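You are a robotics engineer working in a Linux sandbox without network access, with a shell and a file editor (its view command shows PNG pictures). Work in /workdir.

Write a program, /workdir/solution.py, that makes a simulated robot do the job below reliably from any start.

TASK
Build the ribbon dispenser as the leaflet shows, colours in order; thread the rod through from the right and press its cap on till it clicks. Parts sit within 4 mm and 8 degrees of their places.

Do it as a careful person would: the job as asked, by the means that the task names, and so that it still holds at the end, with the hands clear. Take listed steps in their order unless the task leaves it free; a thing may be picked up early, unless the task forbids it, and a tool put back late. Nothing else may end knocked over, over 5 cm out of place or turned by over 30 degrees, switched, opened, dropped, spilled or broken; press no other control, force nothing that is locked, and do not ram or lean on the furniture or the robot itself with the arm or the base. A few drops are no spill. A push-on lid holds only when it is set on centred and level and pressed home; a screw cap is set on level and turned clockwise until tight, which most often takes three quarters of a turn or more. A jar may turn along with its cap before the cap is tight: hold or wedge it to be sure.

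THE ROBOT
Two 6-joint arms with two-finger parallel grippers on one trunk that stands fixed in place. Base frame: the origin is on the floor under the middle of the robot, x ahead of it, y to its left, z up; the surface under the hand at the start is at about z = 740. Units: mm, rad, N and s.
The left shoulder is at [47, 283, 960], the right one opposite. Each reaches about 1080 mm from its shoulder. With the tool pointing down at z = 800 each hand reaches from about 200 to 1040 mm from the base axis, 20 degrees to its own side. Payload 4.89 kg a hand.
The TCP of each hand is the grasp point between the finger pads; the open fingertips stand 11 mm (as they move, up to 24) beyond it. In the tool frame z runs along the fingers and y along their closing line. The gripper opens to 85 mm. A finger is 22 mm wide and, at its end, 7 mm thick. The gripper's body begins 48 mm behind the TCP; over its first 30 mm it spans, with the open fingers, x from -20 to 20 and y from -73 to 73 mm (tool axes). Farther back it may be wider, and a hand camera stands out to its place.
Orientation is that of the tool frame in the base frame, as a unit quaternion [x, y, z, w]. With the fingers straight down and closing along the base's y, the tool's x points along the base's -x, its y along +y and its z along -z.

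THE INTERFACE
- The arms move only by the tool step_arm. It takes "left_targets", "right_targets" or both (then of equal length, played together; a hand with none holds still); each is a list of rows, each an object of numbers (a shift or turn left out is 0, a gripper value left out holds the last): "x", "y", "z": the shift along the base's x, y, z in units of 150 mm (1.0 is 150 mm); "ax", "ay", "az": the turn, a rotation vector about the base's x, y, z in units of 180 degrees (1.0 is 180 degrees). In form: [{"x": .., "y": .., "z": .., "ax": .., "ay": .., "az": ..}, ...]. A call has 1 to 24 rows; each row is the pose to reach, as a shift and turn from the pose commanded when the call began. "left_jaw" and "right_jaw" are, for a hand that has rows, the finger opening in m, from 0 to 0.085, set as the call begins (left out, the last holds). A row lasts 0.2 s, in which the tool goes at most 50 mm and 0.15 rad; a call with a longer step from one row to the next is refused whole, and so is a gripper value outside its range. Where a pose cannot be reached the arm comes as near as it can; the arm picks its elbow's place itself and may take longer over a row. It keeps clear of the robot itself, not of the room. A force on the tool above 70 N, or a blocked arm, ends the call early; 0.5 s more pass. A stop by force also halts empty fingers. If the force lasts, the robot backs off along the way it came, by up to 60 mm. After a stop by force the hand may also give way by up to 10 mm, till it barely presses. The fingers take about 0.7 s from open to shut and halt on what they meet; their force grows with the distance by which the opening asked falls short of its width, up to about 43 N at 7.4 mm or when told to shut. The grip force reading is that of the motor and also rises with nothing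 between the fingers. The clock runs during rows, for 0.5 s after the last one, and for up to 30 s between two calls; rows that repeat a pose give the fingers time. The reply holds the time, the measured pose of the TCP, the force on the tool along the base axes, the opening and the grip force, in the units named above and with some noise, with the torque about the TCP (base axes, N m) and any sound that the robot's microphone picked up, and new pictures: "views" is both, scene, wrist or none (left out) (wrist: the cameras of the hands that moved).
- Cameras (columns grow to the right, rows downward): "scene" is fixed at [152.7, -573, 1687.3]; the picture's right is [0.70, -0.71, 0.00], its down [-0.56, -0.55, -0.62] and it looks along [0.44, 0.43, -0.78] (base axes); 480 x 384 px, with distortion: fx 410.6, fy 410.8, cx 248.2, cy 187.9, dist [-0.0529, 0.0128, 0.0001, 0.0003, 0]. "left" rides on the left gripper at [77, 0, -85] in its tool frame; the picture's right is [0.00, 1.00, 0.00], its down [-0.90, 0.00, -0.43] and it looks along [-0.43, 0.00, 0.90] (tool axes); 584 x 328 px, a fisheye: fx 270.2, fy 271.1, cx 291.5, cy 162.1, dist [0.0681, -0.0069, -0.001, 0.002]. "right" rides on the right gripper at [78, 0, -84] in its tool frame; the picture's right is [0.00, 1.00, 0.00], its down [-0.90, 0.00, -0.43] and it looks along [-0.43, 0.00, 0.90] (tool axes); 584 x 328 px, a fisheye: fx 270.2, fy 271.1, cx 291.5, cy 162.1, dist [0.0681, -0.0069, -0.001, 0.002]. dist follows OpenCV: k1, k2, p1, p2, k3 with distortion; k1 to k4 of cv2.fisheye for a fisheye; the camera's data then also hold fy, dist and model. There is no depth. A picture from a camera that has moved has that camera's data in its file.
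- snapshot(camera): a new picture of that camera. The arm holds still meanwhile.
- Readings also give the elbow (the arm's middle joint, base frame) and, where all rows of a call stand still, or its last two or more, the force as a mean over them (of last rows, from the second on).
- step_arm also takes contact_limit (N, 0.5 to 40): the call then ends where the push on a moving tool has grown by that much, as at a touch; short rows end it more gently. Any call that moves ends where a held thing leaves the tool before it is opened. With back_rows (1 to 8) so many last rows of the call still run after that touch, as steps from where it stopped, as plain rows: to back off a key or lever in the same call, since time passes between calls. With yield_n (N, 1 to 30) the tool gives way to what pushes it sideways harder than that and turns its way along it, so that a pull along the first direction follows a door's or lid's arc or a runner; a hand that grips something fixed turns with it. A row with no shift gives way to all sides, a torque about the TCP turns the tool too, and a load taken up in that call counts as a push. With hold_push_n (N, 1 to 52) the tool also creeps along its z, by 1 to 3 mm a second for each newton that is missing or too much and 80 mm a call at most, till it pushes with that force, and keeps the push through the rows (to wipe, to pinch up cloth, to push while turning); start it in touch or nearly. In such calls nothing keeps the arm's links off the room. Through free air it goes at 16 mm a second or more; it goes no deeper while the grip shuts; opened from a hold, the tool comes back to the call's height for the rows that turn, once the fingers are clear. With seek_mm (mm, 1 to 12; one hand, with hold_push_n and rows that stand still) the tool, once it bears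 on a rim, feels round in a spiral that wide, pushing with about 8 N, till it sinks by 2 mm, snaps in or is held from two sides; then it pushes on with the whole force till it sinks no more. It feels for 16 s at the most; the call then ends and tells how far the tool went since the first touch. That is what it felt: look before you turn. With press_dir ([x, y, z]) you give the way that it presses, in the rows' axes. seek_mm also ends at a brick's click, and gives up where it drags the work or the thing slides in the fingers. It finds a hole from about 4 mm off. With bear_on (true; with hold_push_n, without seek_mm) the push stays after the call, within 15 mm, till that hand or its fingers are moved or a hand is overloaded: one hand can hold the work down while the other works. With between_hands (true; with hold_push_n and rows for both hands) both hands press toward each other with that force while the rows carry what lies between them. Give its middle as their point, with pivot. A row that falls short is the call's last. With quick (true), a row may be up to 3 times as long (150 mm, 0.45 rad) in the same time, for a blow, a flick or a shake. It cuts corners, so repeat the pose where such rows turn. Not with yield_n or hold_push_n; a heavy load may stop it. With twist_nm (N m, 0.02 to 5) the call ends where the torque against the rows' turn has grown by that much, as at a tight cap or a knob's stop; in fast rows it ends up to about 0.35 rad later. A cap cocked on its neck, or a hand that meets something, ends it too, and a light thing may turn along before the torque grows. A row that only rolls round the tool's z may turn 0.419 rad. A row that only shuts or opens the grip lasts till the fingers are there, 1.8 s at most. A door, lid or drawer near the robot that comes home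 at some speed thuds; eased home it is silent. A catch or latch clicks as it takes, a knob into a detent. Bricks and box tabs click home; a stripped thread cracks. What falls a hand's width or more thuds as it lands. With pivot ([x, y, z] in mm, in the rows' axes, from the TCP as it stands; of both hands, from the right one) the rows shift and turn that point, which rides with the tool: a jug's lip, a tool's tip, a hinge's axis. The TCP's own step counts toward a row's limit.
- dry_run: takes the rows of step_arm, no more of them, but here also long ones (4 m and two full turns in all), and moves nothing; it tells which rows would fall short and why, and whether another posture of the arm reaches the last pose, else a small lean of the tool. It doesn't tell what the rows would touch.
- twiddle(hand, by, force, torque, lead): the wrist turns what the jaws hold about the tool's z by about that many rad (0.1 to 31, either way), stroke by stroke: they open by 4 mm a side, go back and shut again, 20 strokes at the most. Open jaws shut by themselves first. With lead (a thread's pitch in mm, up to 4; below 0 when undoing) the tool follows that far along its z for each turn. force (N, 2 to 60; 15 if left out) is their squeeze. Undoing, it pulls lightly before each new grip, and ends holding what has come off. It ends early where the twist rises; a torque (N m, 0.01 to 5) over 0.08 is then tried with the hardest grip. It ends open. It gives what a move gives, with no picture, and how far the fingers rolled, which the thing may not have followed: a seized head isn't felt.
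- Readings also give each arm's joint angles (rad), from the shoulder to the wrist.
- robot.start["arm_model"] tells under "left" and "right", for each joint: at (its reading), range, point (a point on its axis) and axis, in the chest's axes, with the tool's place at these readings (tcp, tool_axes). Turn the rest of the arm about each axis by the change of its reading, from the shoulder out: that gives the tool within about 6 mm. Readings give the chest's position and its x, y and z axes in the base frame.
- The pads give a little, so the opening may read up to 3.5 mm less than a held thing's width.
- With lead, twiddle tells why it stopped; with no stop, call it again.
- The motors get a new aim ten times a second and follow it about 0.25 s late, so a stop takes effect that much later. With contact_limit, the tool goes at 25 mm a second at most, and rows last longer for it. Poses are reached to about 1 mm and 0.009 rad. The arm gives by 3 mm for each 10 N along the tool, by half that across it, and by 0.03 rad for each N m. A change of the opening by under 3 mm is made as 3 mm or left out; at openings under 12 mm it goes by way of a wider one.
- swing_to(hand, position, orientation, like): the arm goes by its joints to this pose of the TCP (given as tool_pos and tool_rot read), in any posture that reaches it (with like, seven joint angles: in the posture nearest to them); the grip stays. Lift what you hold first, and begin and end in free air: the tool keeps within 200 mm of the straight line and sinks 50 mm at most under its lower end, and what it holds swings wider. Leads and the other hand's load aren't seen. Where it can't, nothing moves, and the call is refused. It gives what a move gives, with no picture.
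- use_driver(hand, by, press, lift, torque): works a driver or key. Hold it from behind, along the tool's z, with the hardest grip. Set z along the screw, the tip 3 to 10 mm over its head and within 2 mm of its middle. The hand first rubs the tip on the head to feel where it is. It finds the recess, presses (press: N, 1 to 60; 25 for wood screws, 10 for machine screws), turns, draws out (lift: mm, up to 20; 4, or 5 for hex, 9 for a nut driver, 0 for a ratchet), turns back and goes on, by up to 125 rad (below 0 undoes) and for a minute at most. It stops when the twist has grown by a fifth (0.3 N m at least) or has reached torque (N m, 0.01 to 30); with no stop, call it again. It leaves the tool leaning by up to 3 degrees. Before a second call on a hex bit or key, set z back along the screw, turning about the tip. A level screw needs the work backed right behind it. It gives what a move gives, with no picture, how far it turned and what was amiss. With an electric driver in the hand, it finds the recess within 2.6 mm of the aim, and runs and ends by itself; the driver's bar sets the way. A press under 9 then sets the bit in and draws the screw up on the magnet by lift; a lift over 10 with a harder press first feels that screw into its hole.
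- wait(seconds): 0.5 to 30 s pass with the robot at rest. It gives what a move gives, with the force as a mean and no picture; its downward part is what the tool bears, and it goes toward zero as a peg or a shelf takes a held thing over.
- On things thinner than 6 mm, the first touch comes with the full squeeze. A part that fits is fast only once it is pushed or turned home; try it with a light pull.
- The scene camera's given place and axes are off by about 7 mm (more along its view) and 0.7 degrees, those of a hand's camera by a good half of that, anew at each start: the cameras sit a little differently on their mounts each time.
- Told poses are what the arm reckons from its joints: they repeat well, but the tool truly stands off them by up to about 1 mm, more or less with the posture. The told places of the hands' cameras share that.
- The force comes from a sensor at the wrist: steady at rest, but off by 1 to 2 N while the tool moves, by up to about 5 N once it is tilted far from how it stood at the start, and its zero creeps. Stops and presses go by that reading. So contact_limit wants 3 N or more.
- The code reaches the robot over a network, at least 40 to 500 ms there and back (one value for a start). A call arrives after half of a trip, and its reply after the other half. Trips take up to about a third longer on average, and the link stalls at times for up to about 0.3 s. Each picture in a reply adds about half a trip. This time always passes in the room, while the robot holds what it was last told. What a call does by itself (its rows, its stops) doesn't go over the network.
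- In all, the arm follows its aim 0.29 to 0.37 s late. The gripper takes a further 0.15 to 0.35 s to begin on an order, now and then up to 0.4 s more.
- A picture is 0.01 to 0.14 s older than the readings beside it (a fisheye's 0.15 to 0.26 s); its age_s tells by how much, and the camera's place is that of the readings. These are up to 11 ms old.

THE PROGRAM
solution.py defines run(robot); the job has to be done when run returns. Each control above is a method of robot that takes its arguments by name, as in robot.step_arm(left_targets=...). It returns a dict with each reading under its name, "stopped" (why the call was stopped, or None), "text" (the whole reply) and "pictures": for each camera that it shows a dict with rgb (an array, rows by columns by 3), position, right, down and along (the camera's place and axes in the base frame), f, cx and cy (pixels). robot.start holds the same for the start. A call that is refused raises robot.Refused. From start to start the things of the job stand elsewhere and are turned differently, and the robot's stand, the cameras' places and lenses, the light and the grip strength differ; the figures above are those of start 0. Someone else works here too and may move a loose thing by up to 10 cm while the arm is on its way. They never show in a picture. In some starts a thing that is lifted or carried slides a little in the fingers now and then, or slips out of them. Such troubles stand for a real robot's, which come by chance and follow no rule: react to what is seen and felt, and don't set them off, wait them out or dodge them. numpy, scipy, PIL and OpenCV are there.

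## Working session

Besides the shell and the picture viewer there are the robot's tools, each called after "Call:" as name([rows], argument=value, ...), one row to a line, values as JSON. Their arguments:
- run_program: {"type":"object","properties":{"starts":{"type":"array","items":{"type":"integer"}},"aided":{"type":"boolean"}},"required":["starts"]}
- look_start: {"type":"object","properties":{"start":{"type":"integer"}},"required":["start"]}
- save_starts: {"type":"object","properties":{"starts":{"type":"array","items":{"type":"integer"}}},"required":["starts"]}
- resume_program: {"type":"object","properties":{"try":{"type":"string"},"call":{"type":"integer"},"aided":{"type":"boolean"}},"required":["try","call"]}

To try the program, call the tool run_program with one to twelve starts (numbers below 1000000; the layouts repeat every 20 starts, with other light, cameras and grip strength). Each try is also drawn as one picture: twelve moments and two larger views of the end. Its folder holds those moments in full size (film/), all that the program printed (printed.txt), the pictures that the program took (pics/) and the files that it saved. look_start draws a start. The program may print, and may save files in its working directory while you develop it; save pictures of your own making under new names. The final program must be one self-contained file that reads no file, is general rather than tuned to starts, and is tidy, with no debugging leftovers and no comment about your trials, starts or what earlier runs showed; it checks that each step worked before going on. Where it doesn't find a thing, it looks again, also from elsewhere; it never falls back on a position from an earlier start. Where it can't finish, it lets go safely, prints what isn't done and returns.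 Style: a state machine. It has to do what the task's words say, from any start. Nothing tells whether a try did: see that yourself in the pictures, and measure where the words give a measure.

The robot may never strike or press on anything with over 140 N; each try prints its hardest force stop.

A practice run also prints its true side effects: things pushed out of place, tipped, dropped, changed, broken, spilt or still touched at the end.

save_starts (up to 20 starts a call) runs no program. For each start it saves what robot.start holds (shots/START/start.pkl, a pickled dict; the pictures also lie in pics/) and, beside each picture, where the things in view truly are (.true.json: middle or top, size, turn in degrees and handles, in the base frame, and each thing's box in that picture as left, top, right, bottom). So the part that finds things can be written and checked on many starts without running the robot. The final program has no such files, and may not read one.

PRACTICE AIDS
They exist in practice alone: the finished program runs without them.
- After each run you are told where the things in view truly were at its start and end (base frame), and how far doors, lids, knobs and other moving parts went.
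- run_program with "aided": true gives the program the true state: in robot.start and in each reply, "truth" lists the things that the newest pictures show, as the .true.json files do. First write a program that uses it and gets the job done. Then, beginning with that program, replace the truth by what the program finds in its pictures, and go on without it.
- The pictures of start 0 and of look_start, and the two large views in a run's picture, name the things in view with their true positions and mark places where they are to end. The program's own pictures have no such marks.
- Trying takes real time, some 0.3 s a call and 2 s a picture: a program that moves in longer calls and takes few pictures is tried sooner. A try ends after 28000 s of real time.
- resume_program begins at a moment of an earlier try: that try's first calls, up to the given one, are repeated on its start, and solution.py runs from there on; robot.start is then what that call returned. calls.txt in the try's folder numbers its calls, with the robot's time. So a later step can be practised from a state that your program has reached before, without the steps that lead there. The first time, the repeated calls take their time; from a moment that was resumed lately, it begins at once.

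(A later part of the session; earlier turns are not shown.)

```bash
cd /workdir; cat src/g_*.py src/h_*.py
```

```text
# ====================================================================== the parts: how each is found, held and put in

def on_table(where):
    return shift(z=TABLE_Z - where[2, 3]) @ where


class Hold(NamedTuple):
    """A way to hold a part."""

    tool: np.ndarray  # the tool's pose in the part's frame
    width: float  # between the pads
    cost: float  # what speaks against it
    wobble: float  # by how much the part can tilt against the pads

    @property
    def opening(self):
        return min(self.width + 18, 85)


def pinch(fingertips, width, cost=0.0, wobble=0.2):
    """The hold that has the middle between the fingers' ends at a pose."""
    return Hold(fingertips @ shift(z=-finger_reach(width)), width, cost, wobble)


def by_corners(tilt):
    """The pose of tilted fingertips whose low corners are at the origin."""
    sin, cos = np.sin(np.radians(tilt)), np.cos(np.radians(tilt))
    return shift(-11 * cos * np.sign(tilt), 0, 11 * abs(sin)) @ lean(tilt)


def spins(step=15):
    return [turn(Z, yaw) for yaw in range(0, 360, step)]


class Part(Thing):
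    """A thing that is looked for and taken up. Subclasses tell its looks, its holds and its way into the dispenser."""

    axis = None  # of a round part
    symmetries = [EYE]  # the poses that map it onto itself
    rests = [EYE]  # the attitudes in which it lies on something level, the most useful first
    attitudes = [EYE]  # a sample of those that it may have after a fall
    holds = []
    good_fit = 0.5  # the least score of its edges in pictures
    good_share = 0.45  # the least share of it that has its tone in pictures
    off_tone = 1.0  # what a smaller share takes off the score
    leeway = 0.0  # what is let off the score, once it has been searched for in vain
    snug = spread((1, 1, 0.7), (1, 1, 1))  # how far off its pose can be in a stand or a seat
    way_out = Z  # from its seat, in the frame of the base
    depth = SLOT_DEPTH  # how far from its seat it first can touch
    show = 70.0  # how far from its seat both cameras measure it
    watch_tilt = -30.0  # of the hand that looks on

    def __init__(self, name, shape, tone, hand, seat=None):
        super().__init__(name, shape, EYE)
        self.tone = tone
        self.hand = hand  # the one that puts it in
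        self.seat = seat  # the pose that it is to have in the frame of the base; for the base itself, on the table
        self.niches = []  # the stand or seat that it may fall into: each a thing, and a pose in that thing's frame
        self.freedom = self.loose(EYE)  # how far off its pose can be
        self.hold = None
        self.done = False

    @property
    def watch_points(self):
        """The point of it that goes in first, and the point of the base where it does."""
        return self.shape.middle, carry(self.seat, self.shape.middle)

    def stand_on(self, board, place):
        self.parent, self.place, self.freedom = board, place, self.snug
        self.niches.append((board, place))
        return self

    def likeness(self, fit):
        """By how much a fit is better than it has to be."""
        return fit.score - self.good_fit + self.leeway - self.off_tone * (fit.share(self.tone) < self.good_share)

    def remoteness(self, points):
        """How far points are from where its hand works best."""
        return np.linalg.norm(points[..., :2] - [620, 150 * self.hand.sign], axis=-1)

    def level_frame(self, where):
        """The room's axes at its middle, in its own frame."""
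        return pose(self.shape.middle, where[:3, :3].T)

    def loose(self, where):
        angle = min(10, 400 / self.shape.radius)
        return spread((4, 4, 4), (angle, angle, angle), self.level_frame(where))

    def planar(self, where):
        return spread((3, 3, 0), (0, 0, min(5, 170 / self.shape.radius)), self.level_frame(where))

    def slip_freedom(self):
        """How it can move between the pads."""
        return spread((2.5, 0.7, 2.5), (self.hold.wobble, 4, self.hold.wobble), inverse(self.place) @ shift(z=14))

    def squared(self, where):
        """The same pose, with a round part turned about its axis so that its y axis is level."""
        if self.axis is None:
            return where
        upward, up = abs(np.cross(Y, self.axis)), where[2, :3]
        return where @ turn(self.axis, np.degrees(np.arctan2(self.axis @ np.cross(upward, up), upward @ up)))

    def landings(self):
        """Its attitudes at all yaws."""
        yaws = np.linspace(0, 360, int(1.2 * self.shape.radius) + 8, endpoint=False)
        return [turn(Z, yaw) @ attitude for attitude in self.attitudes
                for yaw in (yaws if self.axis is None or abs(attitude[2, :3] @ self.axis) < 0.99 else [0])]

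    def guesses(self, views, area, covers):
        """Poses that its colours suggest, each with how far off it can be."""
        return []

    def askew(self, niche):
        """Poses in which it can stick in a stand or seat that it has dropped into, each with how far off it can be."""
        return []


class Board(Part):
    def __init__(self, name, place):
        super().__init__(name, BOARD, gray, None)
        self.put(place)

    def guesses(self, views, area, covers):
        where = on_table(find(views, BOARD_STENCIL, area, yaw_of(self.pose) + np.arange(-45, 46, 3), covers)[1])
        return [(where, self.planar(where))]


class Base(Part):
    good_fit, good_share = 0.55, 0.25
    holds = [pinch(shift(0, SLOT_Y, BASE_TOP + 1.2) @ spin @ DOWN, 47.0) for spin in spins(180)]

    def __init__(self, hand):
        super().__init__("base", BASE, beech, hand)

    def guesses(self, views, area, covers):
        score, where = find(views, BASE_STENCIL, area, range(0, 360, 3), covers)
        freedom = spread((4, 8, 0), (0, 0, 2))
        flipped = where @ shift(y=2 * SLOT_Y) @ turn(Z, 180)
        return [(on_table(where), freedom), (on_table(flipped), freedom)] if score > 0.35 else []


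class Plate(Part):
    off_tone = 0.18
    snug = spread((1.5, 0.3, 0), (0, 0, 0))
    symmetries = spins(180)
    rests = [turn(Y, -90), turn(Y, 90)]
    attitudes = [tilt @ turn(Y, -90) for tilt in [EYE] + leaning(30, range(0, 360, 60)) + leaning(60, range(0, 360, 36))
                 + leaning(90, range(0, 180, 30))]

    def __init__(self, name, shape, tone, hand, x):
        super().__init__(name, shape, tone, hand, shift(x, SLOT_Y, BASE_TOP - SLOT_DEPTH))
        thickness, width, height = 2 * shape.skin[:, 0].max(), 2 * shape.skin[:, 1].max(), shape.skin[:, 2].max()
        by_faces = turn(Z, 90) @ DOWN
        self.holds = [pinch(shift(z=33) @ by_faces, thickness)]
        self.holds += [pinch(shift(z=33) @ turn(X, angle) @ shift(z=5) @ by_faces, thickness, 0.2 * abs(angle))
                       for angle in (-60, -40, -20, 20, 40, 60)]
        for spin, tilt, (sink, cost) in product(spins(180), (62, 45, -45, 25, -25, 0), ((3, 25), (-0.5, 29))):
            fingertips = turn(Y, 90) @ spin @ shift(z=-sink - thickness / 2) @ by_corners(tilt)
            self.holds += [pinch(side @ shift(z=z) @ fingertips, width, cost + more, 1.5)
                           for side in self.symmetries for z, more in ((35, 0), (18, 5))]
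            self.holds += [pinch(shift(z=height / 2) @ turn(X, 90) @ fingertips, height, cost + 4, 1.5)]

    def likeness(self, fit):
        """A piece of its outline fits any straight edge, so it needs many edge points to bear it out."""
        return super().likeness(fit) - 0.05 - fit.score * 40 / (fit.count + 40)

    def askew(self, niche):
        freedom = spread((0.6, 5, 5), (8, 0.8, 0.5), shift(*self.shape.middle))
        return [(self.shape.standing(pose(rotation=niche[:3, :3]) @ turn(X, angle), niche[:3, 3]), freedom)
                for angle in range(10, 360, 20)]


class Roll(Part):
    axis, depth, watch_tilt = Z, 54.0, -25.0
    symmetries = [flip @ spin for flip in (EYE, turn(Y, 180)) for spin in spins()]
    rests = [EYE, turn(Y, 180), turn(Y, -90)]
    attitudes = [turn(Y, -tilt) for tilt in (0, 22, 45, 68, 90)]
    holds = [pinch(shift(z=1.5) @ turn(Z, 180 * (tilt < 0)) @ lean(tilt) @ shift(z=3.5), 56.0, cost, 0.5)
             for tilt, cost in ((55, 0), (45, 5), (-45, 9), (25, 14), (0, 14), (90, 14))]
    holds += [pinch(shift(z=3) @ DOWN, 56.0, 24, 0.5)]

    def __init__(self, colour, hand):
        seat = shift(ROLL_XS[colour], SLOT_Y, AXIS_HEIGHT) @ pose(rotation=np.array([Z, -Y, X]).T)
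        super().__init__(colour + " roll", ROLL, RIBBONS[colour], hand, seat)
        self.good_share = 0.3 if colour == "white" else 0.12

    def guesses(self, views, area, covers):
        score, where = find(views, roll_stencil(self.tone), area, covers=covers)
        return [(where @ shift(z=-12.5), self.loose(where))] if score > 0.6 else []


class Rod(Part):
    axis, watch_tilt = X, -45.0
    good_fit, good_share = 0.45, 0.35
    snug = spread((5, 3, 0.7), (0, 0.4, 2), shift(x=-90))
    way_out, depth, show = X, ROD_SHAFT, ROD_SHAFT + 14
    rests = [turn(Y, -2.4)]
    attitudes = [turn(Y, tilt) for tilt in (-18, -10, -2.4, 5, 13)]
    holds = [pinch(shift(x=12.5) @ turn(Z, 180) @ lean(tilt) @ shift(z=beyond), 22.0, cost)
             for tilt, beyond, cost in ((-35, 4.5, 0), (-35, 2.5, 4))]
    holds += [pinch(shift(x=8, z=-5) @ spin @ DOWN, 22.0, 14) for spin in spins(180)]
    watch_points = np.array([30 - ROD_SHAFT, 0, 0]), np.array([END_X - 20, SLOT_Y, AXIS_HEIGHT])

    def __init__(self, hand):
        super().__init__("rod", ROD, dark, hand, shift(END_X + 4, SLOT_Y, AXIS_HEIGHT))

    def slip_freedom(self):
        return spread((2, 0.3, 2), (0, 2.5, 0.8), shift(x=8))


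class Cap(Part):
    axis, good_fit = Z, 0.57
    way_out, depth, show = -X, 14.0, 30.0
    symmetries = spins()
    rests = [EYE, turn(Y, -90), turn(Y, 180)]
    attitudes = [turn(Y, -tilt) for tilt in range(0, 181, 45)]
    holds = [pinch(shift(z=-1.5) @ lean(-35), 22.0, 0, 0.5), pinch(shift(z=3) @ lean(-55) @ shift(z=3), 22.0, 6, 0.5)]
    holds += [pinch(lean(tilt) @ shift(z=1.5), 22.0, 14, 0.5) for tilt in range(-135, 181, 45)]
    holds += [pinch(shift(-3, aside) @ turn(Y, 90) @ turn(Z, 90) @ DOWN, 20.0, 18 + abs(aside), 0.5)
              for aside in (0, 4, -4)]

    def __init__(self, hand):
        seat = shift(-END_X - 14, SLOT_Y, AXIS_HEIGHT) @ pose(rotation=np.array([-Z, -Y, -X]).T)
        super().__init__("cap", CAP, cherry, hand, seat)

    def guesses(self, views, area, covers):
        found = [find(views, stencil, area, covers=covers) for stencil in CAP_STENCILS]
        return [(where @ shift(z=-7), spread((4, 4, 0.5), (0, 0, 0))) for score, where in found if score > 0.3]


class Guide(Part):
    depth, show = 14.0, 30.0
    symmetries = spins(180)
    rests = [EYE, turn(X, 90), turn(X, -90)]
    attitudes = [turn(Y, pitch) @ turn(X, roll) for pitch in (0, -10, 10) for roll in (0, 45, 90, 180)]
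    holds = [pinch(shift(z=13.5 + 11 * abs(np.sin(np.radians(tilt)))) @ turn(Z, 90) @ lean(tilt), 35.2, 0.4 * abs(tilt))
             for tilt in (0, -20, -35, -50, 50, -90, 90)]

    def __init__(self, hand):
        super().__init__("guide", GUIDE, walnut, hand, shift(0, PEG_Y, BASE_TOP))

    def guesses(self, views, area, covers):
        score, where = find(views, GUIDE_STENCIL, area, range(0, 180, 3), covers)
        freedom = spread((5, 5, 5), (3, 6, 2), shift(z=8))
        return [(where @ shift(z=-6) @ rest @ shift(z=-6), freedom) for rest in self.rests] if score > 0.35 else []


# ====================================================================== seeing where things are

# Where things are looked for, as x0, x1, y0, y1.
LEAFLET_AREA = (700, 1150, -400, 350)
BOARD_AREAS = {"divider board": (460, 940, 10, 560), "ribbon board": (460, 940, -580, -50)}


class Surveyor(Bench):
    """Keeps the known poses of things in step with what the cameras show."""

    def overview(self, x):
        views = []
        for outer in (self.left, self.right):
            rotation = turn(Z, -80 * outer.sign) @ lean(-12)
            for hand, y in ((outer, 430 * outer.sign), (outer.partner, -150 * outer.sign)):
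                self.travel(hand, shift(*([x, y, 1200] - carry(rotation, CAMERA_IN_TOOL[:3, 3]))) @ rotation, 85)
            views += [self.left.look(), self.right.look()]
        return views

    def calibrate(self, hand, board, far_views):
        """Finds how the camera truly sits, from a board's edges and the fingertips."""
        self.park(hand.partner)
        views = [self.look_at(hand, carry(board.pose, [0, 0, BOARD_TOP]) + offset, yaw, tilt, distance)
                 for offset, distance, yaw, tilt in (([-20, 60, 0], 260, -60, -12), ([-70, 0, 0], 240, 0, 15),
                                                     ([-20, -60, 0], 260, 60, -12))]
        camera, mounts = hand.camera, {}
        used = views + [view for view in far_views if view.camera is camera]
        for x, y in ((0, 0), (-5, 0), (5, 0), (0, -5), (0, 5)):
            camera.mount = shift(x, y)
            fit = Fit(used, BOARD, board.pose, spread((8, 8, 0), (0, 0, 2))).refine((14, 12, 10, 8, 5, 3, 2, 2), camera)
            mounts[fit] = camera.mount
        fit = max(mounts, key=lambda fit: fit.score)
        if fit.score < 0.55:
            raise Setback(f"the {board.name} does not fit the pictures")
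        camera.mount = mounts[fit]
        board.put(fit.pose)
        for view in used:
            view.free = view.free_pixels()
        return views

    def map_table(self, x):
        """Finds the leaflet, the boards and all parts, from a row of viewpoints so far ahead."""
        self.things, self.lost = [], []
        self.left.camera, self.right.camera = Camera(), Camera()
        views, yaws = self.overview(x), range(-120, -59, 3)
        self.things = [Thing("leaflet", LEAFLET, on_table(find(views, LEAFLET_STENCIL, LEAFLET_AREA, yaws)[1]))]
        self.boards = [Board(name, on_table(find(views, BOARD_STENCIL, area, yaws, self.shapes())[1]))
                       for name, area in BOARD_AREAS.items()]
        views += self.calibrate(self.left, self.boards[0], views) + self.calibrate(self.right, self.boards[1], views)
        self.park(self.right)
        self.list_parts(*self.boards)
        self.things += [*self.plates, self.rod]
        area = (350, 1050, self.boards[1].middle[1] - 280, self.boards[0].middle[1] + 280)
        for part in (*self.rolls, self.base, self.guide, self.cap):
            guesses = part.guesses(views, area, self.shapes())
            if part is self.cap:
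                guesses.sort(key=lambda guess: abs(self.afloat(self.cap, guess[0])))
            if guesses:
                where, part.freedom = guesses[0]
                part.put(where)
            else:
                self.lose(part, (self.boards[0].middle + self.boards[1].middle) / 2)
            self.things.append(part)
        self.things += [*self.boards, Thing("cradles", CRADLES, self.boards[1].pose).attach(self.boards[1])]
        self.front = front_edge(views[:4], self.shapes())
< truncated lines 313-412 >
...unsure():
            fits += [fit for _, where in places for fit in self.stuck(part, views, where)]
            fits += self.hunt(part, views, floor, reach, self.shapes([*left_out, self.base]))
        if unsure():
            fits += self.hunt(part, views, floor, reach, [])
        if unsure() and np.linalg.norm(self.base.middle - centre) < reach + 100:
            fits += self.hunt(part, views, floor + 45 * Z, reach, [])  # it may lie on top of the dispenser
        best = max((fit for fit in fits if part.likeness(fit) > 0), default=None,
                   key=lambda fit: fit.merit + 0.05 * (fit in niches))
        if best is None:
            raise Lost(part, fits)
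        if best in niches:
            part.put(best.pose, niches[best])
            part.freedom = part.snug
        else:
            self.settle(part, best)
        return views

    def tell_cap_ends(self, views):
        """The cap's ends have nearly the same outline. A clear sight of either one tells which is open."""
        cap, axis = self.cap, self.cap.pose[:3, 2]
        yaws = sorted(wrap(np.degrees(np.arctan2(axis[1], axis[0])) + np.array([0, 180])), key=abs)
        for view in chain(views, (self.look_at(cap.hand, cap.middle, yaw, -38, 170) for yaw in yaws)):
            sight = view.pose[:3, 3] - cap.middle
            end = np.sign(axis @ sight)
            face = cap.pose @ shift(z=10 * end)
            rim, middle = (carry(face, np.pad(arc(radius), ((0, 0), (0, 1)))) for radius in (7.5, 1.5))
            if angle_between(end * axis, sight) < 58 and view.sees(rim, self.shapes([cap])).all():
                hollow = np.median(view.tones_at(rim)[:, 0]) - np.median(view.tones_at(middle)[:, 0]) > 0.22
                if hollow == (end > 0):
                    cap.put(cap.pose @ turn(Y, 180))
                return

    def track(self, thing, views):
        """Updates the pose of the base or of a board from pictures. Returns these, lined up with it."""
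        fit = self.fit(thing, views, thing.pose, thing.planar(thing.pose))
        if fit.score < thing.good_fit + 0.05:
            fit = max(fit, self.fit(thing, views, thing.pose, 4 * fit.freedom), key=lambda fit: fit.score)
        if fit.score < thing.good_fit - 0.08:
            raise Lost(thing)
        thing.put(fit.pose)
        return fit.views

    # ---- parts in a hand or in their seats

    def watch(self, part):
        """Both cameras measure a held part against the base."""
        hand, other = part.hand, part.hand.partner
        nose, mouth = part.watch_points
        point = (carry(part.pose, nose) + carry(self.base.pose, mouth)) / 2
        closes_lengthwise = abs(hand.pose[:3, 1] @ self.base.pose[:3, 0]) > 0.7
        yaw = yaw_of(self.base.pose) + 90 - other.sign * (90 if closes_lengthwise else 10)
        views = []
        with suppress(NoWay):
            views.append(self.look(other) if other.load else self.look_at(other, point, yaw, part.watch_tilt, 200))
        views = self.track(self.base, [self.look(hand)] + views)
        near, far = (self.fit(part, views, part.pose, scale * part.slip_freedom(), 0.2) for scale in (1, 3))
        fit = far if far.score > near.score + 0.08 else near
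        if fit.score < part.good_fit:
            slid = (self.fit(part, views, shift(z=-drop) @ part.pose, far.freedom, 0.2) for drop in (12, 24))
            fit = max(fit, *slid, key=lambda fit: fit.score)
        if fit.score < part.good_fit - 0.03:
            raise Setback(f"the {part.name} is not seen in the fingers")
        part.put(fit.pose, hand)

    def seated(self, part, views):
        """Whether pictures show a part in its seat, rather than somewhere near it."""
        seat = self.base.pose @ part.seat
        along_rod = np.r_[part.seat[0, :3], 0, 0, 0]
        play = np.c_[spread((0.7, 0.7, 0.7), (1.2, 1.2, 1.2), shift(*part.shape.middle)), along_rod]
        there, near = (self.fit(part, views, seat, freedom, 0.2) for freedom in (play, part.loose(seat)))
        return there.score > 0.48 and there.merit > near.merit - 0.12

    def look_round_base(self):
        hand = self.right if self.left.load else self.left
        angles = [(yaw_of(self.base.pose) + yaw, -20) for yaw in (45, 135)]
        return self.track(self.base, self.look_round(hand, self.base.middle + 25 * Z, angles, 230))


# ====================================================================== planning

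class Grasp(NamedTuple):
    """A hand with a hold, turned by one of the part's symmetries."""

    merit: float
    hand: Hand
    hold: Hold
    symmetry: np.ndarray

    def tool(self, where):
        return where @ self.symmetry @ self.hold.tool


def above(tool, height=55.0):
    """The pose from which open fingers sink round a part."""
    closing = tool[:3, 1]
    return shift(*(height * unit(Z - closing * closing[2]))) @ tool


class Planner(Surveyor):
    """Chooses grasps, and places to put things."""

    BEST_MERIT = 27.0

    def movable(self, hand, part):
        """What is no obstacle to a hand that goes for a part."""
        return [part, *self.riders(part)] + [hand.partner] * (hand.partner.load is None)

    def rate(self, hand, part, tool, hold):
        """How good a tool pose at a part is, by room and reach; None where it is impossible."""
        if angle_between(tool[:3, 2], -Z) > 72 or abs(tool[2, 1]) > 0.72:
            return None
        ease = min(hand.posture(where)[0] for where in (tool, above(tool)))
        without, lows, rooms = self.movable(hand, part), [], []
        checks = [(lows, tool, gap, 0, 3) for gap in (hold.width, hold.opening)]
        checks += [(rooms, way, hold.opening, 2, 15) for way in straight(tool, above(tool), 12)]
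        for found, where, gap, least, enough in checks:
            found.append(self.room(hand, where, gap, without, enough) if ease > 0 else least)
            if found[-1] <= least:
                return None
        return min(rooms) + 2 * min(lows) + 0.05 * min(ease, 120) - 0.02 * abs(hand.roll(tool)) - hold.cost

    def grasps(self, hand, part, where, holds):
        """The possible grasps of a part at a pose, for the holds in their order."""
        for hold, symmetry in product(holds, part.symmetries):
            merit = self.rate(hand, part, where @ symmetry @ hold.tool, hold)
            if merit is not None:
                yield Grasp(merit, hand, hold, symmetry)

    def best_grasp(self, hand, part, where, holds):
        best = None
        for hold in sorted(holds, key=lambda hold: hold.cost):
            if best is None or best.merit < self.BEST_MERIT - hold.cost - 5:
                found = list(self.grasps(hand, part, where, [hold])) + [best] * (best is not None)
                best = max(found, key=lambda grasp: grasp.merit, default=None)
        return best

    def seating_holds(self, part):
        """The holds with which its hand can bring a part to its seat and let go."""
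        hand, without = part.hand, self.movable(part.hand, part)
        seat = part.seat if part is self.base else self.base.pose @ part.seat
        out = shift(*(part.show * self.base.pose[:3, :3] @ part.way_out))
        return [hold for hold in part.holds if angle_between((seat @ hold.tool)[:3, 2], -Z) < 65
                and min(hand.posture(way @ seat @ hold.tool)[0] for way in (EYE, out)) > 0
                and min(self.room(hand, seat @ hold.tool, hold.width + more, without, 2) for more in (0, 10)) > 1]

    def spots(self, part):
        """Clear points of the table or of a board, well apart, the best first."""
        grid = product(range(480, 831, 25), range(-480, 481, 25), [TABLE_Z])
        points = np.array([self.ground(point) for point in grid])
        rooms = np.full(len(points), 120.0)
        for shape, where in self.shapes([part, *self.boards]):
            for solid in shape.solids:
                rooms = np.minimum(rooms, solid.distance(carry(inverse(where), points + 10 * Z)))
        merits = rooms - 0.12 * part.remoteness(points)
        usable = (abs(self.off_boards(points)) > 45) & (self.inland(points) > 70) & (rooms > 45)
        chosen = []
        for point in points[usable][np.argsort(-merits[usable])]:
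            if all(np.linalg.norm(point - other) > 60 for other in chosen):
                chosen.append(point)
        return chosen[:12]

    def clearance(self, part, where):
        """How far a part at a pose is from other things, and from the edges of the table and the boards."""
        skin = carry(where, part.shape.skin)
        off = self.off_boards(skin)
        return min(max(off.min() + 12, 16 - off.max()), self.inland(skin).min() - 10,
                   self.gap_round(part, where, 40, self.boards))

    def free_hands(self, part):
        return [hand for hand in (part.hand, part.hand.partner) if not hand.load]

    def plan_shift(self, part, picks):
        """One of some grasps, and a pose to give a part with it from which it can be taken to its seat."""
        seating = self.seating_holds(part)
        for rest, spot, spin in product(part.rests[:2] if picks else [], self.spots(part), spins(20)):
            where = part.shape.standing(spin @ rest, spot)
            nearby = (part.shape.standing(turn(Z, yaw) @ spin @ rest, spot) for yaw in (0, -8, 8))
            reachable = (any(self.grasps(part.hand, part, near, seating)) for near in nearby)
            if self.clearance(part, where) >= 20 and all(reachable):
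                for pick in picks:
                    put = self.best_grasp(pick.hand, part, where, [pick.hold])
                    if put:
                        return pick, where @ put.symmetry
        return None, None

    def push_line(self, part, way, height, spin):
        """Poses of shut fingers, with their tips at a height, that come up behind a part and push it along a way."""
        length, direction = np.linalg.norm(way), unit(way)
        facing = swing(X, direction) @ spin @ DOWN @ shift(z=-finger_reach(0))
        line = [shift(*(np.r_[part.middle[:2], height] + along * direction)) @ facing
                for along in np.arange(-part.shape.radius - 24, length, 3)]
        touching = [room_between(gripper_shape(0), tool, part.shape, part.pose, 1) < -1 for tool in line]
        first = int(np.argmax(touching))
        return line[first - 3:first + int(length / 3)] if first >= 3 else []

    def plan_push(self, part):
        """For a part that no hold can reach: a hand, and the poses with which it pushes the part into the open."""
        raised = shift(z=3) @ part.pose
        least = min(self.gap_round(part, raised), 0) - 1
        ways = [length * (self.base.pose @ spin)[:3, 0] for spin in spins(18) for length in (25, 50, 80)]
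        ways = [way for way in ways
                if all(self.gap_round(part, step @ raised, 1) > least for step in straight(EYE, shift(*way), 6))]
        ways.sort(key=lambda way: 0.1 * part.remoteness(part.middle + way)
                  - self.clearance(part, shift(*way) @ part.pose))
        heights = TABLE_Z + 1.5 + np.array([0, BOARD_TOP, BASE_TOP, BASE_TOP + 8])
        for way, height, hand, spin in product(ways, heights, self.free_hands(part), spins(90)):
            line = self.push_line(part, way, height, spin)
            if line and all(hand.posture(tool)[0] > 5 and self.room(hand, tool, 0, self.movable(hand, part), 2) > 1
                            for tool in line[::2] + straight(line[0], above(line[0]), 15)):
                return hand, line
        raise Setback(f"no way to take the {part.name}")

    def plan(self, part):
        """A grasp, if there is one, and where to set the part down first, if it cannot go straight to its seat."""
        grasp = self.best_grasp(part.hand, part, part.pose, self.seating_holds(part))
        if grasp:
            return grasp, None
        picks = [self.best_grasp(hand, part, part.pose, [hold])
                 for hand, hold in product(self.free_hands(part), part.holds)]
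        return self.plan_shift(part, sorted(filter(None, picks), key=lambda pick: -pick.merit))

    def seat_tool(self, part, out=0.0):
        """The tool pose at which a held part stands so far out of its seat."""
        return self.base.pose @ shift(*(out * part.way_out)) @ part.seat @ inverse(part.place)

    def turning_poses(self, roll):
        """Tool poses that turn a held roll from flat to upright, low over a place to the right of the base."""
        hand, attitude = roll.parent, pose(rotation=roll.seat[:3, :3]) @ inverse(roll.place)
        for height, x in product((45, 60, 80, 100, 120), (150, 180)):
            place = self.base.pose @ shift(x, SLOT_Y, height)
            poses = [place @ turn(Y, tilt) @ attitude for tilt in (-90, -60, -30, 0)]
            if all(hand.posture(tool)[0] > 5 and self.room(hand, tool, without=[hand.partner], limit=15) >= 15
                   for tool in poses):
                return poses[0], poses[-1]
        return ()

    # ---- a site for the base

    def ease_at(self, site):
        """How well the hands reach all seats with the base at a site."""
        parts = (*self.plates[:2], self.rolls[0], self.rolls[-1], self.rod, self.cap, self.guide)
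        return min(part.hand.posture(site @ shift(*(out * part.way_out)) @ part.seat @ part.holds[0].tool)[0]
                   for part in parts for out in (0, part.show))

    def site_merit(self, site):
        """Rates a place for the base: on the table, clear of the boards, with room round it and within reach."""
        corners = carry(site, BASE.solids[0].corners)
        room = min(40, self.inland(corners).min())
        for shape, where in self.shapes([self.base]):
            between = room_between(BASE, site, shape, where, 120)
            if shape in (BOARD, CRADLES) and site is self.base.pose:
                continue
            if between < 5:
                return -np.inf
            room = min(room, between + {BOARD: 25, CRADLES: 25, LEAFLET: -70}.get(shape, 0))
        ease = self.ease_at(site)
        if room < 5 or ease < 12:
            return -np.inf
        return room + 0.3 * min(ease, 60) - 0.3 * abs(wrap(yaw_of(site) + 90)) - 0.05 * abs(site[0, 3] - 640)

    def choose_site(self):
        """Where the base is to stand, facing the robot; None where it is well placed as it is."""
        here = self.base.pose
        middle = (self.boards[0].middle + self.boards[1].middle) / 2
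        sites = [flat(middle[0] + dx, middle[1] + dy, TABLE_Z, yaw)
                 for dx in range(-200, 121, 20) for dy in range(-80, 121, 20) for yaw in (-105, -90, -75)]
        merits = [self.site_merit(site) - 0.03 * apart(site, here)[0] for site in sites]
        level = apart(here, flat(*here[:2, 3], TABLE_Z, yaw_of(here))) < (0.5, 0.5)
        if level and abs(wrap(yaw_of(here) + 90)) < 22 and self.site_merit(here) > max(max(merits) - 20, 0):
            return None
        if max(merits) == -np.inf:
            raise Setback("no room for the base")
        return sites[int(np.argmax(merits))]
```

```bash
cd /workdir; sed -n 60,170p src/h_*.py
```

```text
                part.put(where)
            else:
                self.lose(part, (self.boards[0].middle + self.boards[1].middle) / 2)
            self.things.append(part)
        self.things += [*self.boards, Thing("cradles", CRADLES, self.boards[1].pose).attach(self.boards[1])]
        self.front = front_edge(views[:4], self.shapes())

    def list_parts(self, dividers, ribbons):
        self.base, self.cap, self.guide = Base(self.left), Cap(self.left), Guide(self.left)
        plates = [Plate("end plate", END_PLATE, walnut, self.left, x) for x in (END_X, -END_X)]
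        plates += [Plate("divider", DIVIDER, plywood, self.left, x) for x in DIVIDER_XS]
        self.plates = [plate.stand_on(dividers, shift(*stand, BOARD_TOP - SLOT_DEPTH))
                       for plate, stand in zip(plates, END_PLATE_STANDS + DIVIDER_STANDS)]
        self.rolls = [Roll(colour, self.right) for colour in ROLL_XS]
        self.rod = Rod(self.right).stand_on(ribbons, shift(*ROD_STAND))
        for part in (*self.plates, *self.rolls, self.guide):
            part.niches.append((self.base, part.seat))
        self.parts = [self.base, *self.plates, *self.rolls, self.rod, self.cap, self.guide]

    def lose(self, part, near=None):
        """Notes that a part has to be searched for."""
        part.put(part.pose if near is None else part.shape.standing(part.rests[0], self.ground(near)))
        part.freedom = part.loose(part.pose)
        if part not in self.lost:
            self.lost.append(part)

    # ---- parts at rest

    def afloat(self, part, where):
        """How high a part's bottom is over the ground under its middle."""
        return part.shape.bottom(where) - self.ground(carry(where, part.shape.middle))[2]

    def gap_round(self, part, where, limit=40.0, without=()):
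        """The least distance of a part at a pose from the other things; negative where it is in one."""
        others = self.shapes([part, *self.riders(part), *without])
        return min(room_between(part.shape, where, shape, other, limit) for shape, other in others)

    def fit(self, part, views, guess, freedom, play=1.0):
        riders = self.riders(part)
        blockers = self.shapes([part, *riders]) + [(rider.shape, guess @ rider.place) for rider in riders]
        return Fit(views, part.shape, guess, freedom, blockers, play).solve()

    def hunt(self, part, views, centre, reach, covers):
        """Fits of a part at the places and attitudes where edges suggest that it may have landed."""
        def possible(fit):
            return fit.count > 0.15 * len(part.shape.points) and part.shape.bottom(fit.pose) > TABLE_Z - 9 \
                and max(self.gap_round(part, shift(z=z) @ fit.pose) for z in (0, 4)) > -4

        def fitted(poses):
            return list(filter(possible, (self.fit(part, views, where, part.loose(where)) for where in poses)))

        tried = []
        for where in EdgeField(views, centre, reach, part.shape, covers).poses(part.landings()):
            middle = carry(where, part.shape.middle)
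            alike = [other for other in tried if np.linalg.norm(carry(other, part.shape.middle) - middle) < 20]
            if len(tried) < 14 and len(alike) < 5 and all(apart(where, other)[1] > 20 for other in alike) \
                    and self.gap_round(part, where) > -5:
                tried.append(where)
        fits = fitted(tried)
        for best in sorted(fits, key=part.likeness)[-1:]:
            frame = part.level_frame(best.pose)
            fits += fitted(best.pose @ frame @ tilt @ inverse(frame) for tilt in leaning(20, range(0, 360, 60)))
        return fits

    def stuck(self, part, views, niche):
        """Fits of a part that has dropped askew into a stand or seat."""
        fits = (self.fit(part, views, *guess) for guess in part.askew(niche))
        return [fit for fit in fits if part.shape.bottom(fit.pose) > niche[2, 3] - 4]

    def settle(self, part, fit):
        """Takes a fit as a part's pose; or the part as lying flat on the ground, if that fits about as well."""
        where = part.squared(fit.pose)
        part.put(where)
        part.freedom = 0.7 * part.loose(where)
        up = min((rest[2, :3] for rest in part.rests), key=lambda up: angle_between(up, where[2, :3]))
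        afloat = self.afloat(part, where)
        if angle_between(up, where[2, :3]) < 20 and abs(afloat) < 9:
            rotation = swing(where[:3, :3] @ up, Z) @ pose(rotation=where[:3, :3])
            lying = part.shape.standing(rotation, self.ground(part.middle))
            flat_fit = self.fit(part, fit.views, lying, part.planar(lying))
            leeway = 0.15 if afloat < -3 else 0.06
            if flat_fit.score > fit.score - leeway and self.gap_round(part, flat_fit.pose) > -2.5:
                part.put(flat_fit.pose)
                part.freedom = flat_fit.freedom

    def find_part(self, part, centre, distance=220.0, reach=130.0):
        """Looks at a place from three sides and updates the pose of a part that is near it. Returns the pictures."""
        def near(where):
            return np.linalg.norm(carry(where, part.shape.middle) - centre) < reach

        def unsure():
            return all(part.likeness(fit) < part.leeway + 0.08 for fit in fits)

        hand = min((self.left, self.right), key=lambda hand: (hand.load is self.rod, hand.load is not None,
                                                              -hand.sign * centre[1] - 400 * (hand is part.hand)))
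        try:
            views = self.look_round(hand, centre, ((-45, -8), (0, 22), (45, -8)), distance)
        except NoWay as trouble:
            raise Lost(part) from trouble
        left_out, floor = [part, *self.riders(part), *self.boards], np.r_[centre[:2], TABLE_Z]
        guesses = part.guesses(views, around(centre, reach), self.shapes(left_out))
        guesses += [(part.pose, part.freedom)] * bool(part.parent is None and near(part.pose))
        places = [(owner, owner.pose @ place) for owner, place in part.niches if near(owner.pose @ place)]
        niches = {self.fit(part, views, where, part.snug): owner for owner, where in places}
        fits = [*niches, *(self.fit(part, views, *guess) for guess in guesses)]
        if unsure():
            fits += [fit for _, where in places for fit in self.stuck(part, views, where)]
            fits += self.hunt(part, views, floor, reach, self.shapes([*left_out, self.base]))
        if unsure():
            fits += self.hunt(part, views, floor, reach, [])
        if unsure() and np.linalg.norm(self.base.middle - centre) < reach + 100:
```

```bash
cd /workdir; cat src/i_*.py
```

```text
# ====================================================================== the state machine

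State = Enum("State", "SURVEY NEXT SEARCH LOCATE PUSH TAKE LIFT MOVE_BASE RETHINK SET_DOWN CARRY LINE_UP LOWER "
                      "THREAD PRESS RELEASE VERIFY FREE_ROD INSPECT RECOVER GIVE_UP DONE")


class Job(Planner):
    """Each state is the method of that name, and returns the state that follows."""

    PATIENCE = 16  # grasps and setbacks, for one part

    def __init__(self, robot):
        super().__init__(robot)
        self.refusal = robot.Refused
        self.parts, self.part, self.views = [], None, []
        self.hand = None  # the one that works on the part
        self.spot = None  # where the part is to be set down, if not in its seat
        self.trouble, self.attempts = None, 0
        self.setbacks = 0  # with the present hold

    def work(self, state=State.SURVEY):
        while state is not State.DONE:
            if self.attempts > self.PATIENCE and state is State.NEXT:
                state = State.GIVE_UP
            try:
                state = getattr(self, state.name.lower())()
            except (Setback, self.refusal) as trouble:
                print(f"{state.name}: {trouble}")
                self.trouble, state = trouble, State.RECOVER

    # ---- finding

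    def survey(self):
        self.map_table((660, 600, 720)[self.attempts % 3])
        return State.NEXT

    def next(self):
        """Picks the step that the state of the work calls for."""
        part = next((part for part in self.parts if not part.done), None)
        if part is not self.part:
            self.part, self.attempts = part, 0
        if self.lost:
            return State.SEARCH
        if self.cap.done and self.right.load is self.rod:
            return State.FREE_ROD
        if part is None:
            return State.INSPECT
        if part.parent is self.base:
            return State.VERIFY
        if not isinstance(part.parent, Hand):
            return State.LOCATE
        if part is self.base:
            return State.MOVE_BASE
        if self.setbacks >= 3:
            return State.RETHINK
        return State.CARRY if self.spot is None else State.SET_DOWN

    def search(self):
        """Looks for a lost thing where it was last known, and then all over the table.

        If that is in vain, the next search begins with what came nearest to being it, and asks for less.
        """
        thing, hints = self.lost[0], []
        last = self.ground(thing.middle)
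        places = [np.array([x, y, TABLE_Z]) for x in (540, 790) for y in (-440, -170, 100, 370)]
        for centre in [last] + sorted(places, key=lambda place: np.linalg.norm(place - last)):
            try:
                self.find_part(thing, centre, 290, 160)
            except Lost as miss:
                hints += miss.hints
            else:
                self.lost.remove(thing)
                return State.NEXT
        self.attempts += 5
        if hints:
            thing.put(max(hints, key=thing.likeness).pose)
            thing.leeway = 0.12
        raise Setback(f"the {thing.name} is nowhere on the table")

    def locate(self):
        """Measures where the part lies. For the base, also decides where it is to stand."""
        part = self.part
        in_its_stand = part in self.plates and part.parent is not None
        self.views = [] if in_its_stand else self.find_part(part, part.middle)
        if part.parent is self.base:
            return State.VERIFY
        if part is self.cap:
            self.tell_cap_ends(self.views)
        if part is self.base:
            part.seat = self.choose_site()
            if part.seat is None:
                part.done = True
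                return State.NEXT
        return State.TAKE

    # ---- taking

    def push(self):
        """Pushes a part that no hold can reach into the open."""
        part = self.part
        hand, line = self.plan_push(part)
        self.travel(hand, above(line[0]), 0)
        self.make_way(hand, line[::5], margin=8)
        if hand.feel(line[0], 4, 3) < 2:
            hand.feel(line[-1], 4, 3)
            hand.slide(line[0], 6)
        hand.rise(55)
        self.lose(part)
        return State.NEXT

    def take(self):
        """Looks once more from above, sinks round the part and checks by the opening that it is held."""
        part = self.part
        self.attempts += 1
        self.setbacks, part.leeway = 0, 0.0
        grasp, self.spot = self.plan(part)
        if grasp is None:
            return State.PUSH
        self.hand, part.hold = hand, hold = grasp.hand, grasp.hold
        self.travel(hand, above(grasp.tool(part.pose)), hold.opening)
        view = self.look(hand)
        if part in self.plates and part.parent:
            self.track(part.parent, [view])
        fit = self.fit(part, self.views + [view], part.pose, part.freedom)
        latest = Fit([view], part.shape, fit.pose, part.freedom / 3, fit.blockers).refine()
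        if latest.score < part.good_fit - 0.06 - 0.04 * self.attempts and latest.count > 15:
            raise Lost(part)
        part.put(fit.pose, part.parent)
        tool = grasp.tool(part.pose)
        self.make_way(hand, [tool], margin=8)
        hand.slide(above(tool))
        if hand.feel(tool, 6, 4) > 4:
            raise Lost(part)
        hand.unloaded = hand.force
        hand.grip(0)
        if not max(hold.width - 5, 1.5) < hand.gap < hold.width + 2.5:
            hand.grip(hold.opening)
            raise Lost(part)
        part.parent, part.place, hand.load = hand, inverse(hold.tool), part
        if part is self.rod and max(apart(hand.aim, self.seat_tool(part, self.short_of_seat(part)))) < 6:
            return State.THREAD
        return State.MOVE_BASE if part is self.base else State.LIFT

    def lift(self):
        """Draws a part up. Where it jams in a slot and takes its stand along, it is eased loose first."""
        hand = self.hand
        low = hand.aim
        for _ in range(4):
            if hand.feel(shift(z=14) @ low, 3.5, 2.5) < 2 and hand.force[2] - hand.unloaded[2] > -2:
                hand.rise(30)
                return State.NEXT
            hand.slide(low, 4)
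            hand.wiggle()
        self.let_go(self.part, None)
        raise Lost(self.part)

    def let_go(self, part, parent):
        hand = part.parent
        part.attach(parent)
        hand.load = None
        hand.grip(part.hold.width + 12)
        hand.slide(above(hand.aim, 60), 15)

    def put_down(self, part, where):
        """Lowers a part that hangs over a place till it touches, and lets go."""
        hand = part.parent
        hand.feel(shift(z=-4) @ where @ inverse(part.place), 9 if part is self.base else 4, 2.0)
        self.let_go(part, None)
        part.put(where)
        part.freedom = part.loose(where)

    def move_base(self):
        """Carries the base low over the table to its site."""
        base, hand = self.base, self.base.hand
        start, goal = hand.aim, base.seat @ inverse(base.place)
        for height in (6, 22, 40, 60, 85):
            poses = hand.sweep(shift(z=height) @ start, shift(z=height) @ goal, 20)
            if all(self.room(hand, way, limit=6) > 4.5 for way in poses):
                break
        hand.rise(height, 5)
        hand.go([way for a, b in zip([hand.aim] + poses, poses) for way in straight(a, b, 12, 4.5)])
        self.put_down(base, base.seat)
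        return State.LOCATE

    def rethink(self):
        """Gives up a hold that has failed several times, if there is a spot on which to lay the part."""
        part, self.setbacks = self.part, 0
        held = Grasp(0, self.hand, part.hold._replace(tool=inverse(part.place)), EYE)
        self.spot = self.plan_shift(part, [held])[1] if self.spot is None else self.spot
        return State.NEXT

    def set_down(self):
        """Lays an awkwardly held part on a clear spot, to be taken anew."""
        self.travel(self.hand, shift(z=25) @ self.spot @ inverse(self.part.place))
        self.put_down(self.part, self.spot)
        return State.LOCATE

    # ---- putting in

    def carry(self):
        """Brings a part before its seat. A roll goes flat most of the way, as it would roll off if it fell upright."""
        part = self.part
        if part in self.rolls and part.pose[2, 2] > 0.7:
            with suppress(NoWay):
                for tool in self.turning_poses(part):
                    self.travel(self.hand, tool)
        self.travel(self.hand, self.seat_tool(part, part.show))
        return State.LINE_UP

    def line_up(self):
        """Measures how the part sits in the fingers and brings it in line with its seat."""
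        part, hand = self.part, self.hand
        self.watch(part)
        self.make_way(hand, straight(hand.aim, self.seat_tool(part), 30), margin=12)
        hand.slide(self.seat_tool(part, part.show))
        if hand.feel(self.seat_tool(part, part.depth + 9), 5, 4) > 4:
            self.back_out(part, "touches too early")
        return {self.rod: State.THREAD, self.cap: State.PRESS}.get(part, State.LOWER)

    def short_of_seat(self, part):
        return (self.base.pose[:3, :3] @ part.way_out) @ (part.parent.pose - self.seat_tool(part))[:3, 3]

    def back_out(self, part, why):
        self.hand.feel(self.seat_tool(part, max(part.depth, self.short_of_seat(part)) + 9), 8, 3)
        self.hand.slide(self.seat_tool(part, part.show))
        raise Setback(f"the {part.name} {why}")

    def lower(self):
        """Lowers a part into its seat by feel."""
        part, hand = self.part, self.hand
        across, along = self.base.pose[:3, :2].T
        for size in (1.0, 1.6, 2.3, None):
            hand.feel(self.seat_tool(part, -3), 4, 2.5 if part in self.rolls else 1.2)
            if self.short_of_seat(part) < 3:
                return State.RELEASE
            if size is None or part in self.rolls or self.short_of_seat(part) > part.depth + 3:
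                self.back_out(part, "does not go in")
            hand.rub(size * across, min(size, 1.2) * along)

    def thread(self):
        """Feeds the rod in more gently than the base would slide. Where it catches, it tries beside that line."""
        part, hand = self.part, self.hand
        for y, z in ((0, 0), (0, 1.7), (0, -1.7), (1.7, 0), (-1.7, 0)):
            beside = shift(*self.base.pose[:3, :3] @ [0, y, z])
            if y or z:
                hand.feel(beside @ self.seat_tool(part, self.short_of_seat(part) + 6), 8, 2)
            if hand.feel(beside @ self.seat_tool(part), 3.5, 2) < 3:
                self.track(self.base, [self.look(hand), self.look(hand.partner)])
                if self.short_of_seat(part) < 3:
                    part.done = True
                    return State.NEXT
        self.back_out(part, "does not go through")

    def press(self):
        """Presses the cap on the rod, whose head the other hand still holds."""
        part, hand = self.part, self.hand
        if self.right.load and self.short_of_seat(self.rod) > 1.5:
            self.right.feel(self.seat_tool(self.rod), 3.5, 2)
        clicked = False
        for _ in range(3):
            hand.feel(self.seat_tool(part, -25), 11, 1.2)
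            clicked = "snap" in str(hand.reply.get("heard"))
            if clicked or self.short_of_seat(part) > 5:
                break
        if not clicked:
            hand.slide(self.seat_tool(part, max(0, self.short_of_seat(part))), 2)
            if hand.feel(self.seat_tool(part, part.depth + 9), 6, 1.2) < 6:
                self.back_out(part, "neither clicks nor holds")
        hand.slide(self.seat_tool(part, -1), 2)
        part.done = True
        return State.RELEASE

    def release(self):
        self.let_go(self.part, self.base)
        return State.NEXT

    def verify(self):
        """Checks in pictures that the part that was let go sits in its seat."""
        part = self.part
        part.place = part.seat
        if not self.seated(part, self.track(self.base, [self.look(self.left), self.look(self.right)])) \
                and not self.seated(part, self.look_round_base()):
            raise Lost(part)
        part.done = True
        return State.NEXT

    def free_rod(self):
        """Lets go of the rod's head, in the middle of the play that the cap leaves it."""
        self.right.feel(self.seat_tool(self.rod, 1.5), 4, 1)
        self.let_go(self.rod, self.base)
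        return State.NEXT

    # ---- ending

    def inspect(self):
        """Looks the whole dispenser over and takes the hands away."""
        self.park(self.right)
        views = self.look_round_base()
        in_sight = [part for part in self.parts[1:] if part.shape is not DIVIDER]
        doubtful = [part.name for part in in_sight if not self.seated(part, views)]
        self.park(self.left)
        print("Not seen in place: " + ", ".join(doubtful) if doubtful else "The dispenser is built.")
        return State.DONE

    def recover(self):
        """Takes stock after a setback: what is lost, and what the hands still hold."""
        self.attempts += 1
        self.setbacks += 1
        if self.attempts > 2 * self.PATIENCE:
            return State.GIVE_UP
        if self.front is None:
            return State.SURVEY
        if isinstance(self.trouble, Lost):
            self.lose(self.trouble.thing)
        for hand in (self.left, self.right):
            hand.send([hand.aim] * 5)
            if hand.load and hand.gap < 1.5:
                self.lose(hand.load)
                hand.load.done, hand.load = False, None
            if not hand.load and hand.pose[2, 3] < TABLE_Z + 110:
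                hand.slide(above(hand.aim), 12)
            if isinstance(self.trouble, NoWay) and hand.idle:
                with suppress(NoWay):
                    self.park(hand)
        return State.NEXT

    def give_up(self):
        """Says what is left, empties the hands and takes them away."""
        undone = [part.name for part in self.parts if not part.done]
        print("Not done:", ", ".join(undone or ["the last check" if self.parts else "anything"]))
        for hand in (self.left, self.right):
            with suppress(Setback, self.refusal):
                if hand.load:
                    self.lay_aside(hand.load)
                self.park(hand)
        return State.DONE

    def lay_aside(self, part):
        """Lets go of a part: in its seat, else on a clear spot, else on whatever is under it."""
        hand = part.parent
        if not part.done:
            for spot in self.spots(part):
                with suppress(NoWay):
                    where = part.shape.standing(pose(rotation=part.pose[:3, :3]), spot + 30 * Z)
                    self.travel(hand, where @ inverse(part.place))
                    break
            hand.feel(shift(z=TABLE_Z - 4 - part.shape.bottom(part.pose)) @ hand.aim, 4, 3)
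        self.let_go(part, None)


def run(robot):
    Job(robot).work()
```

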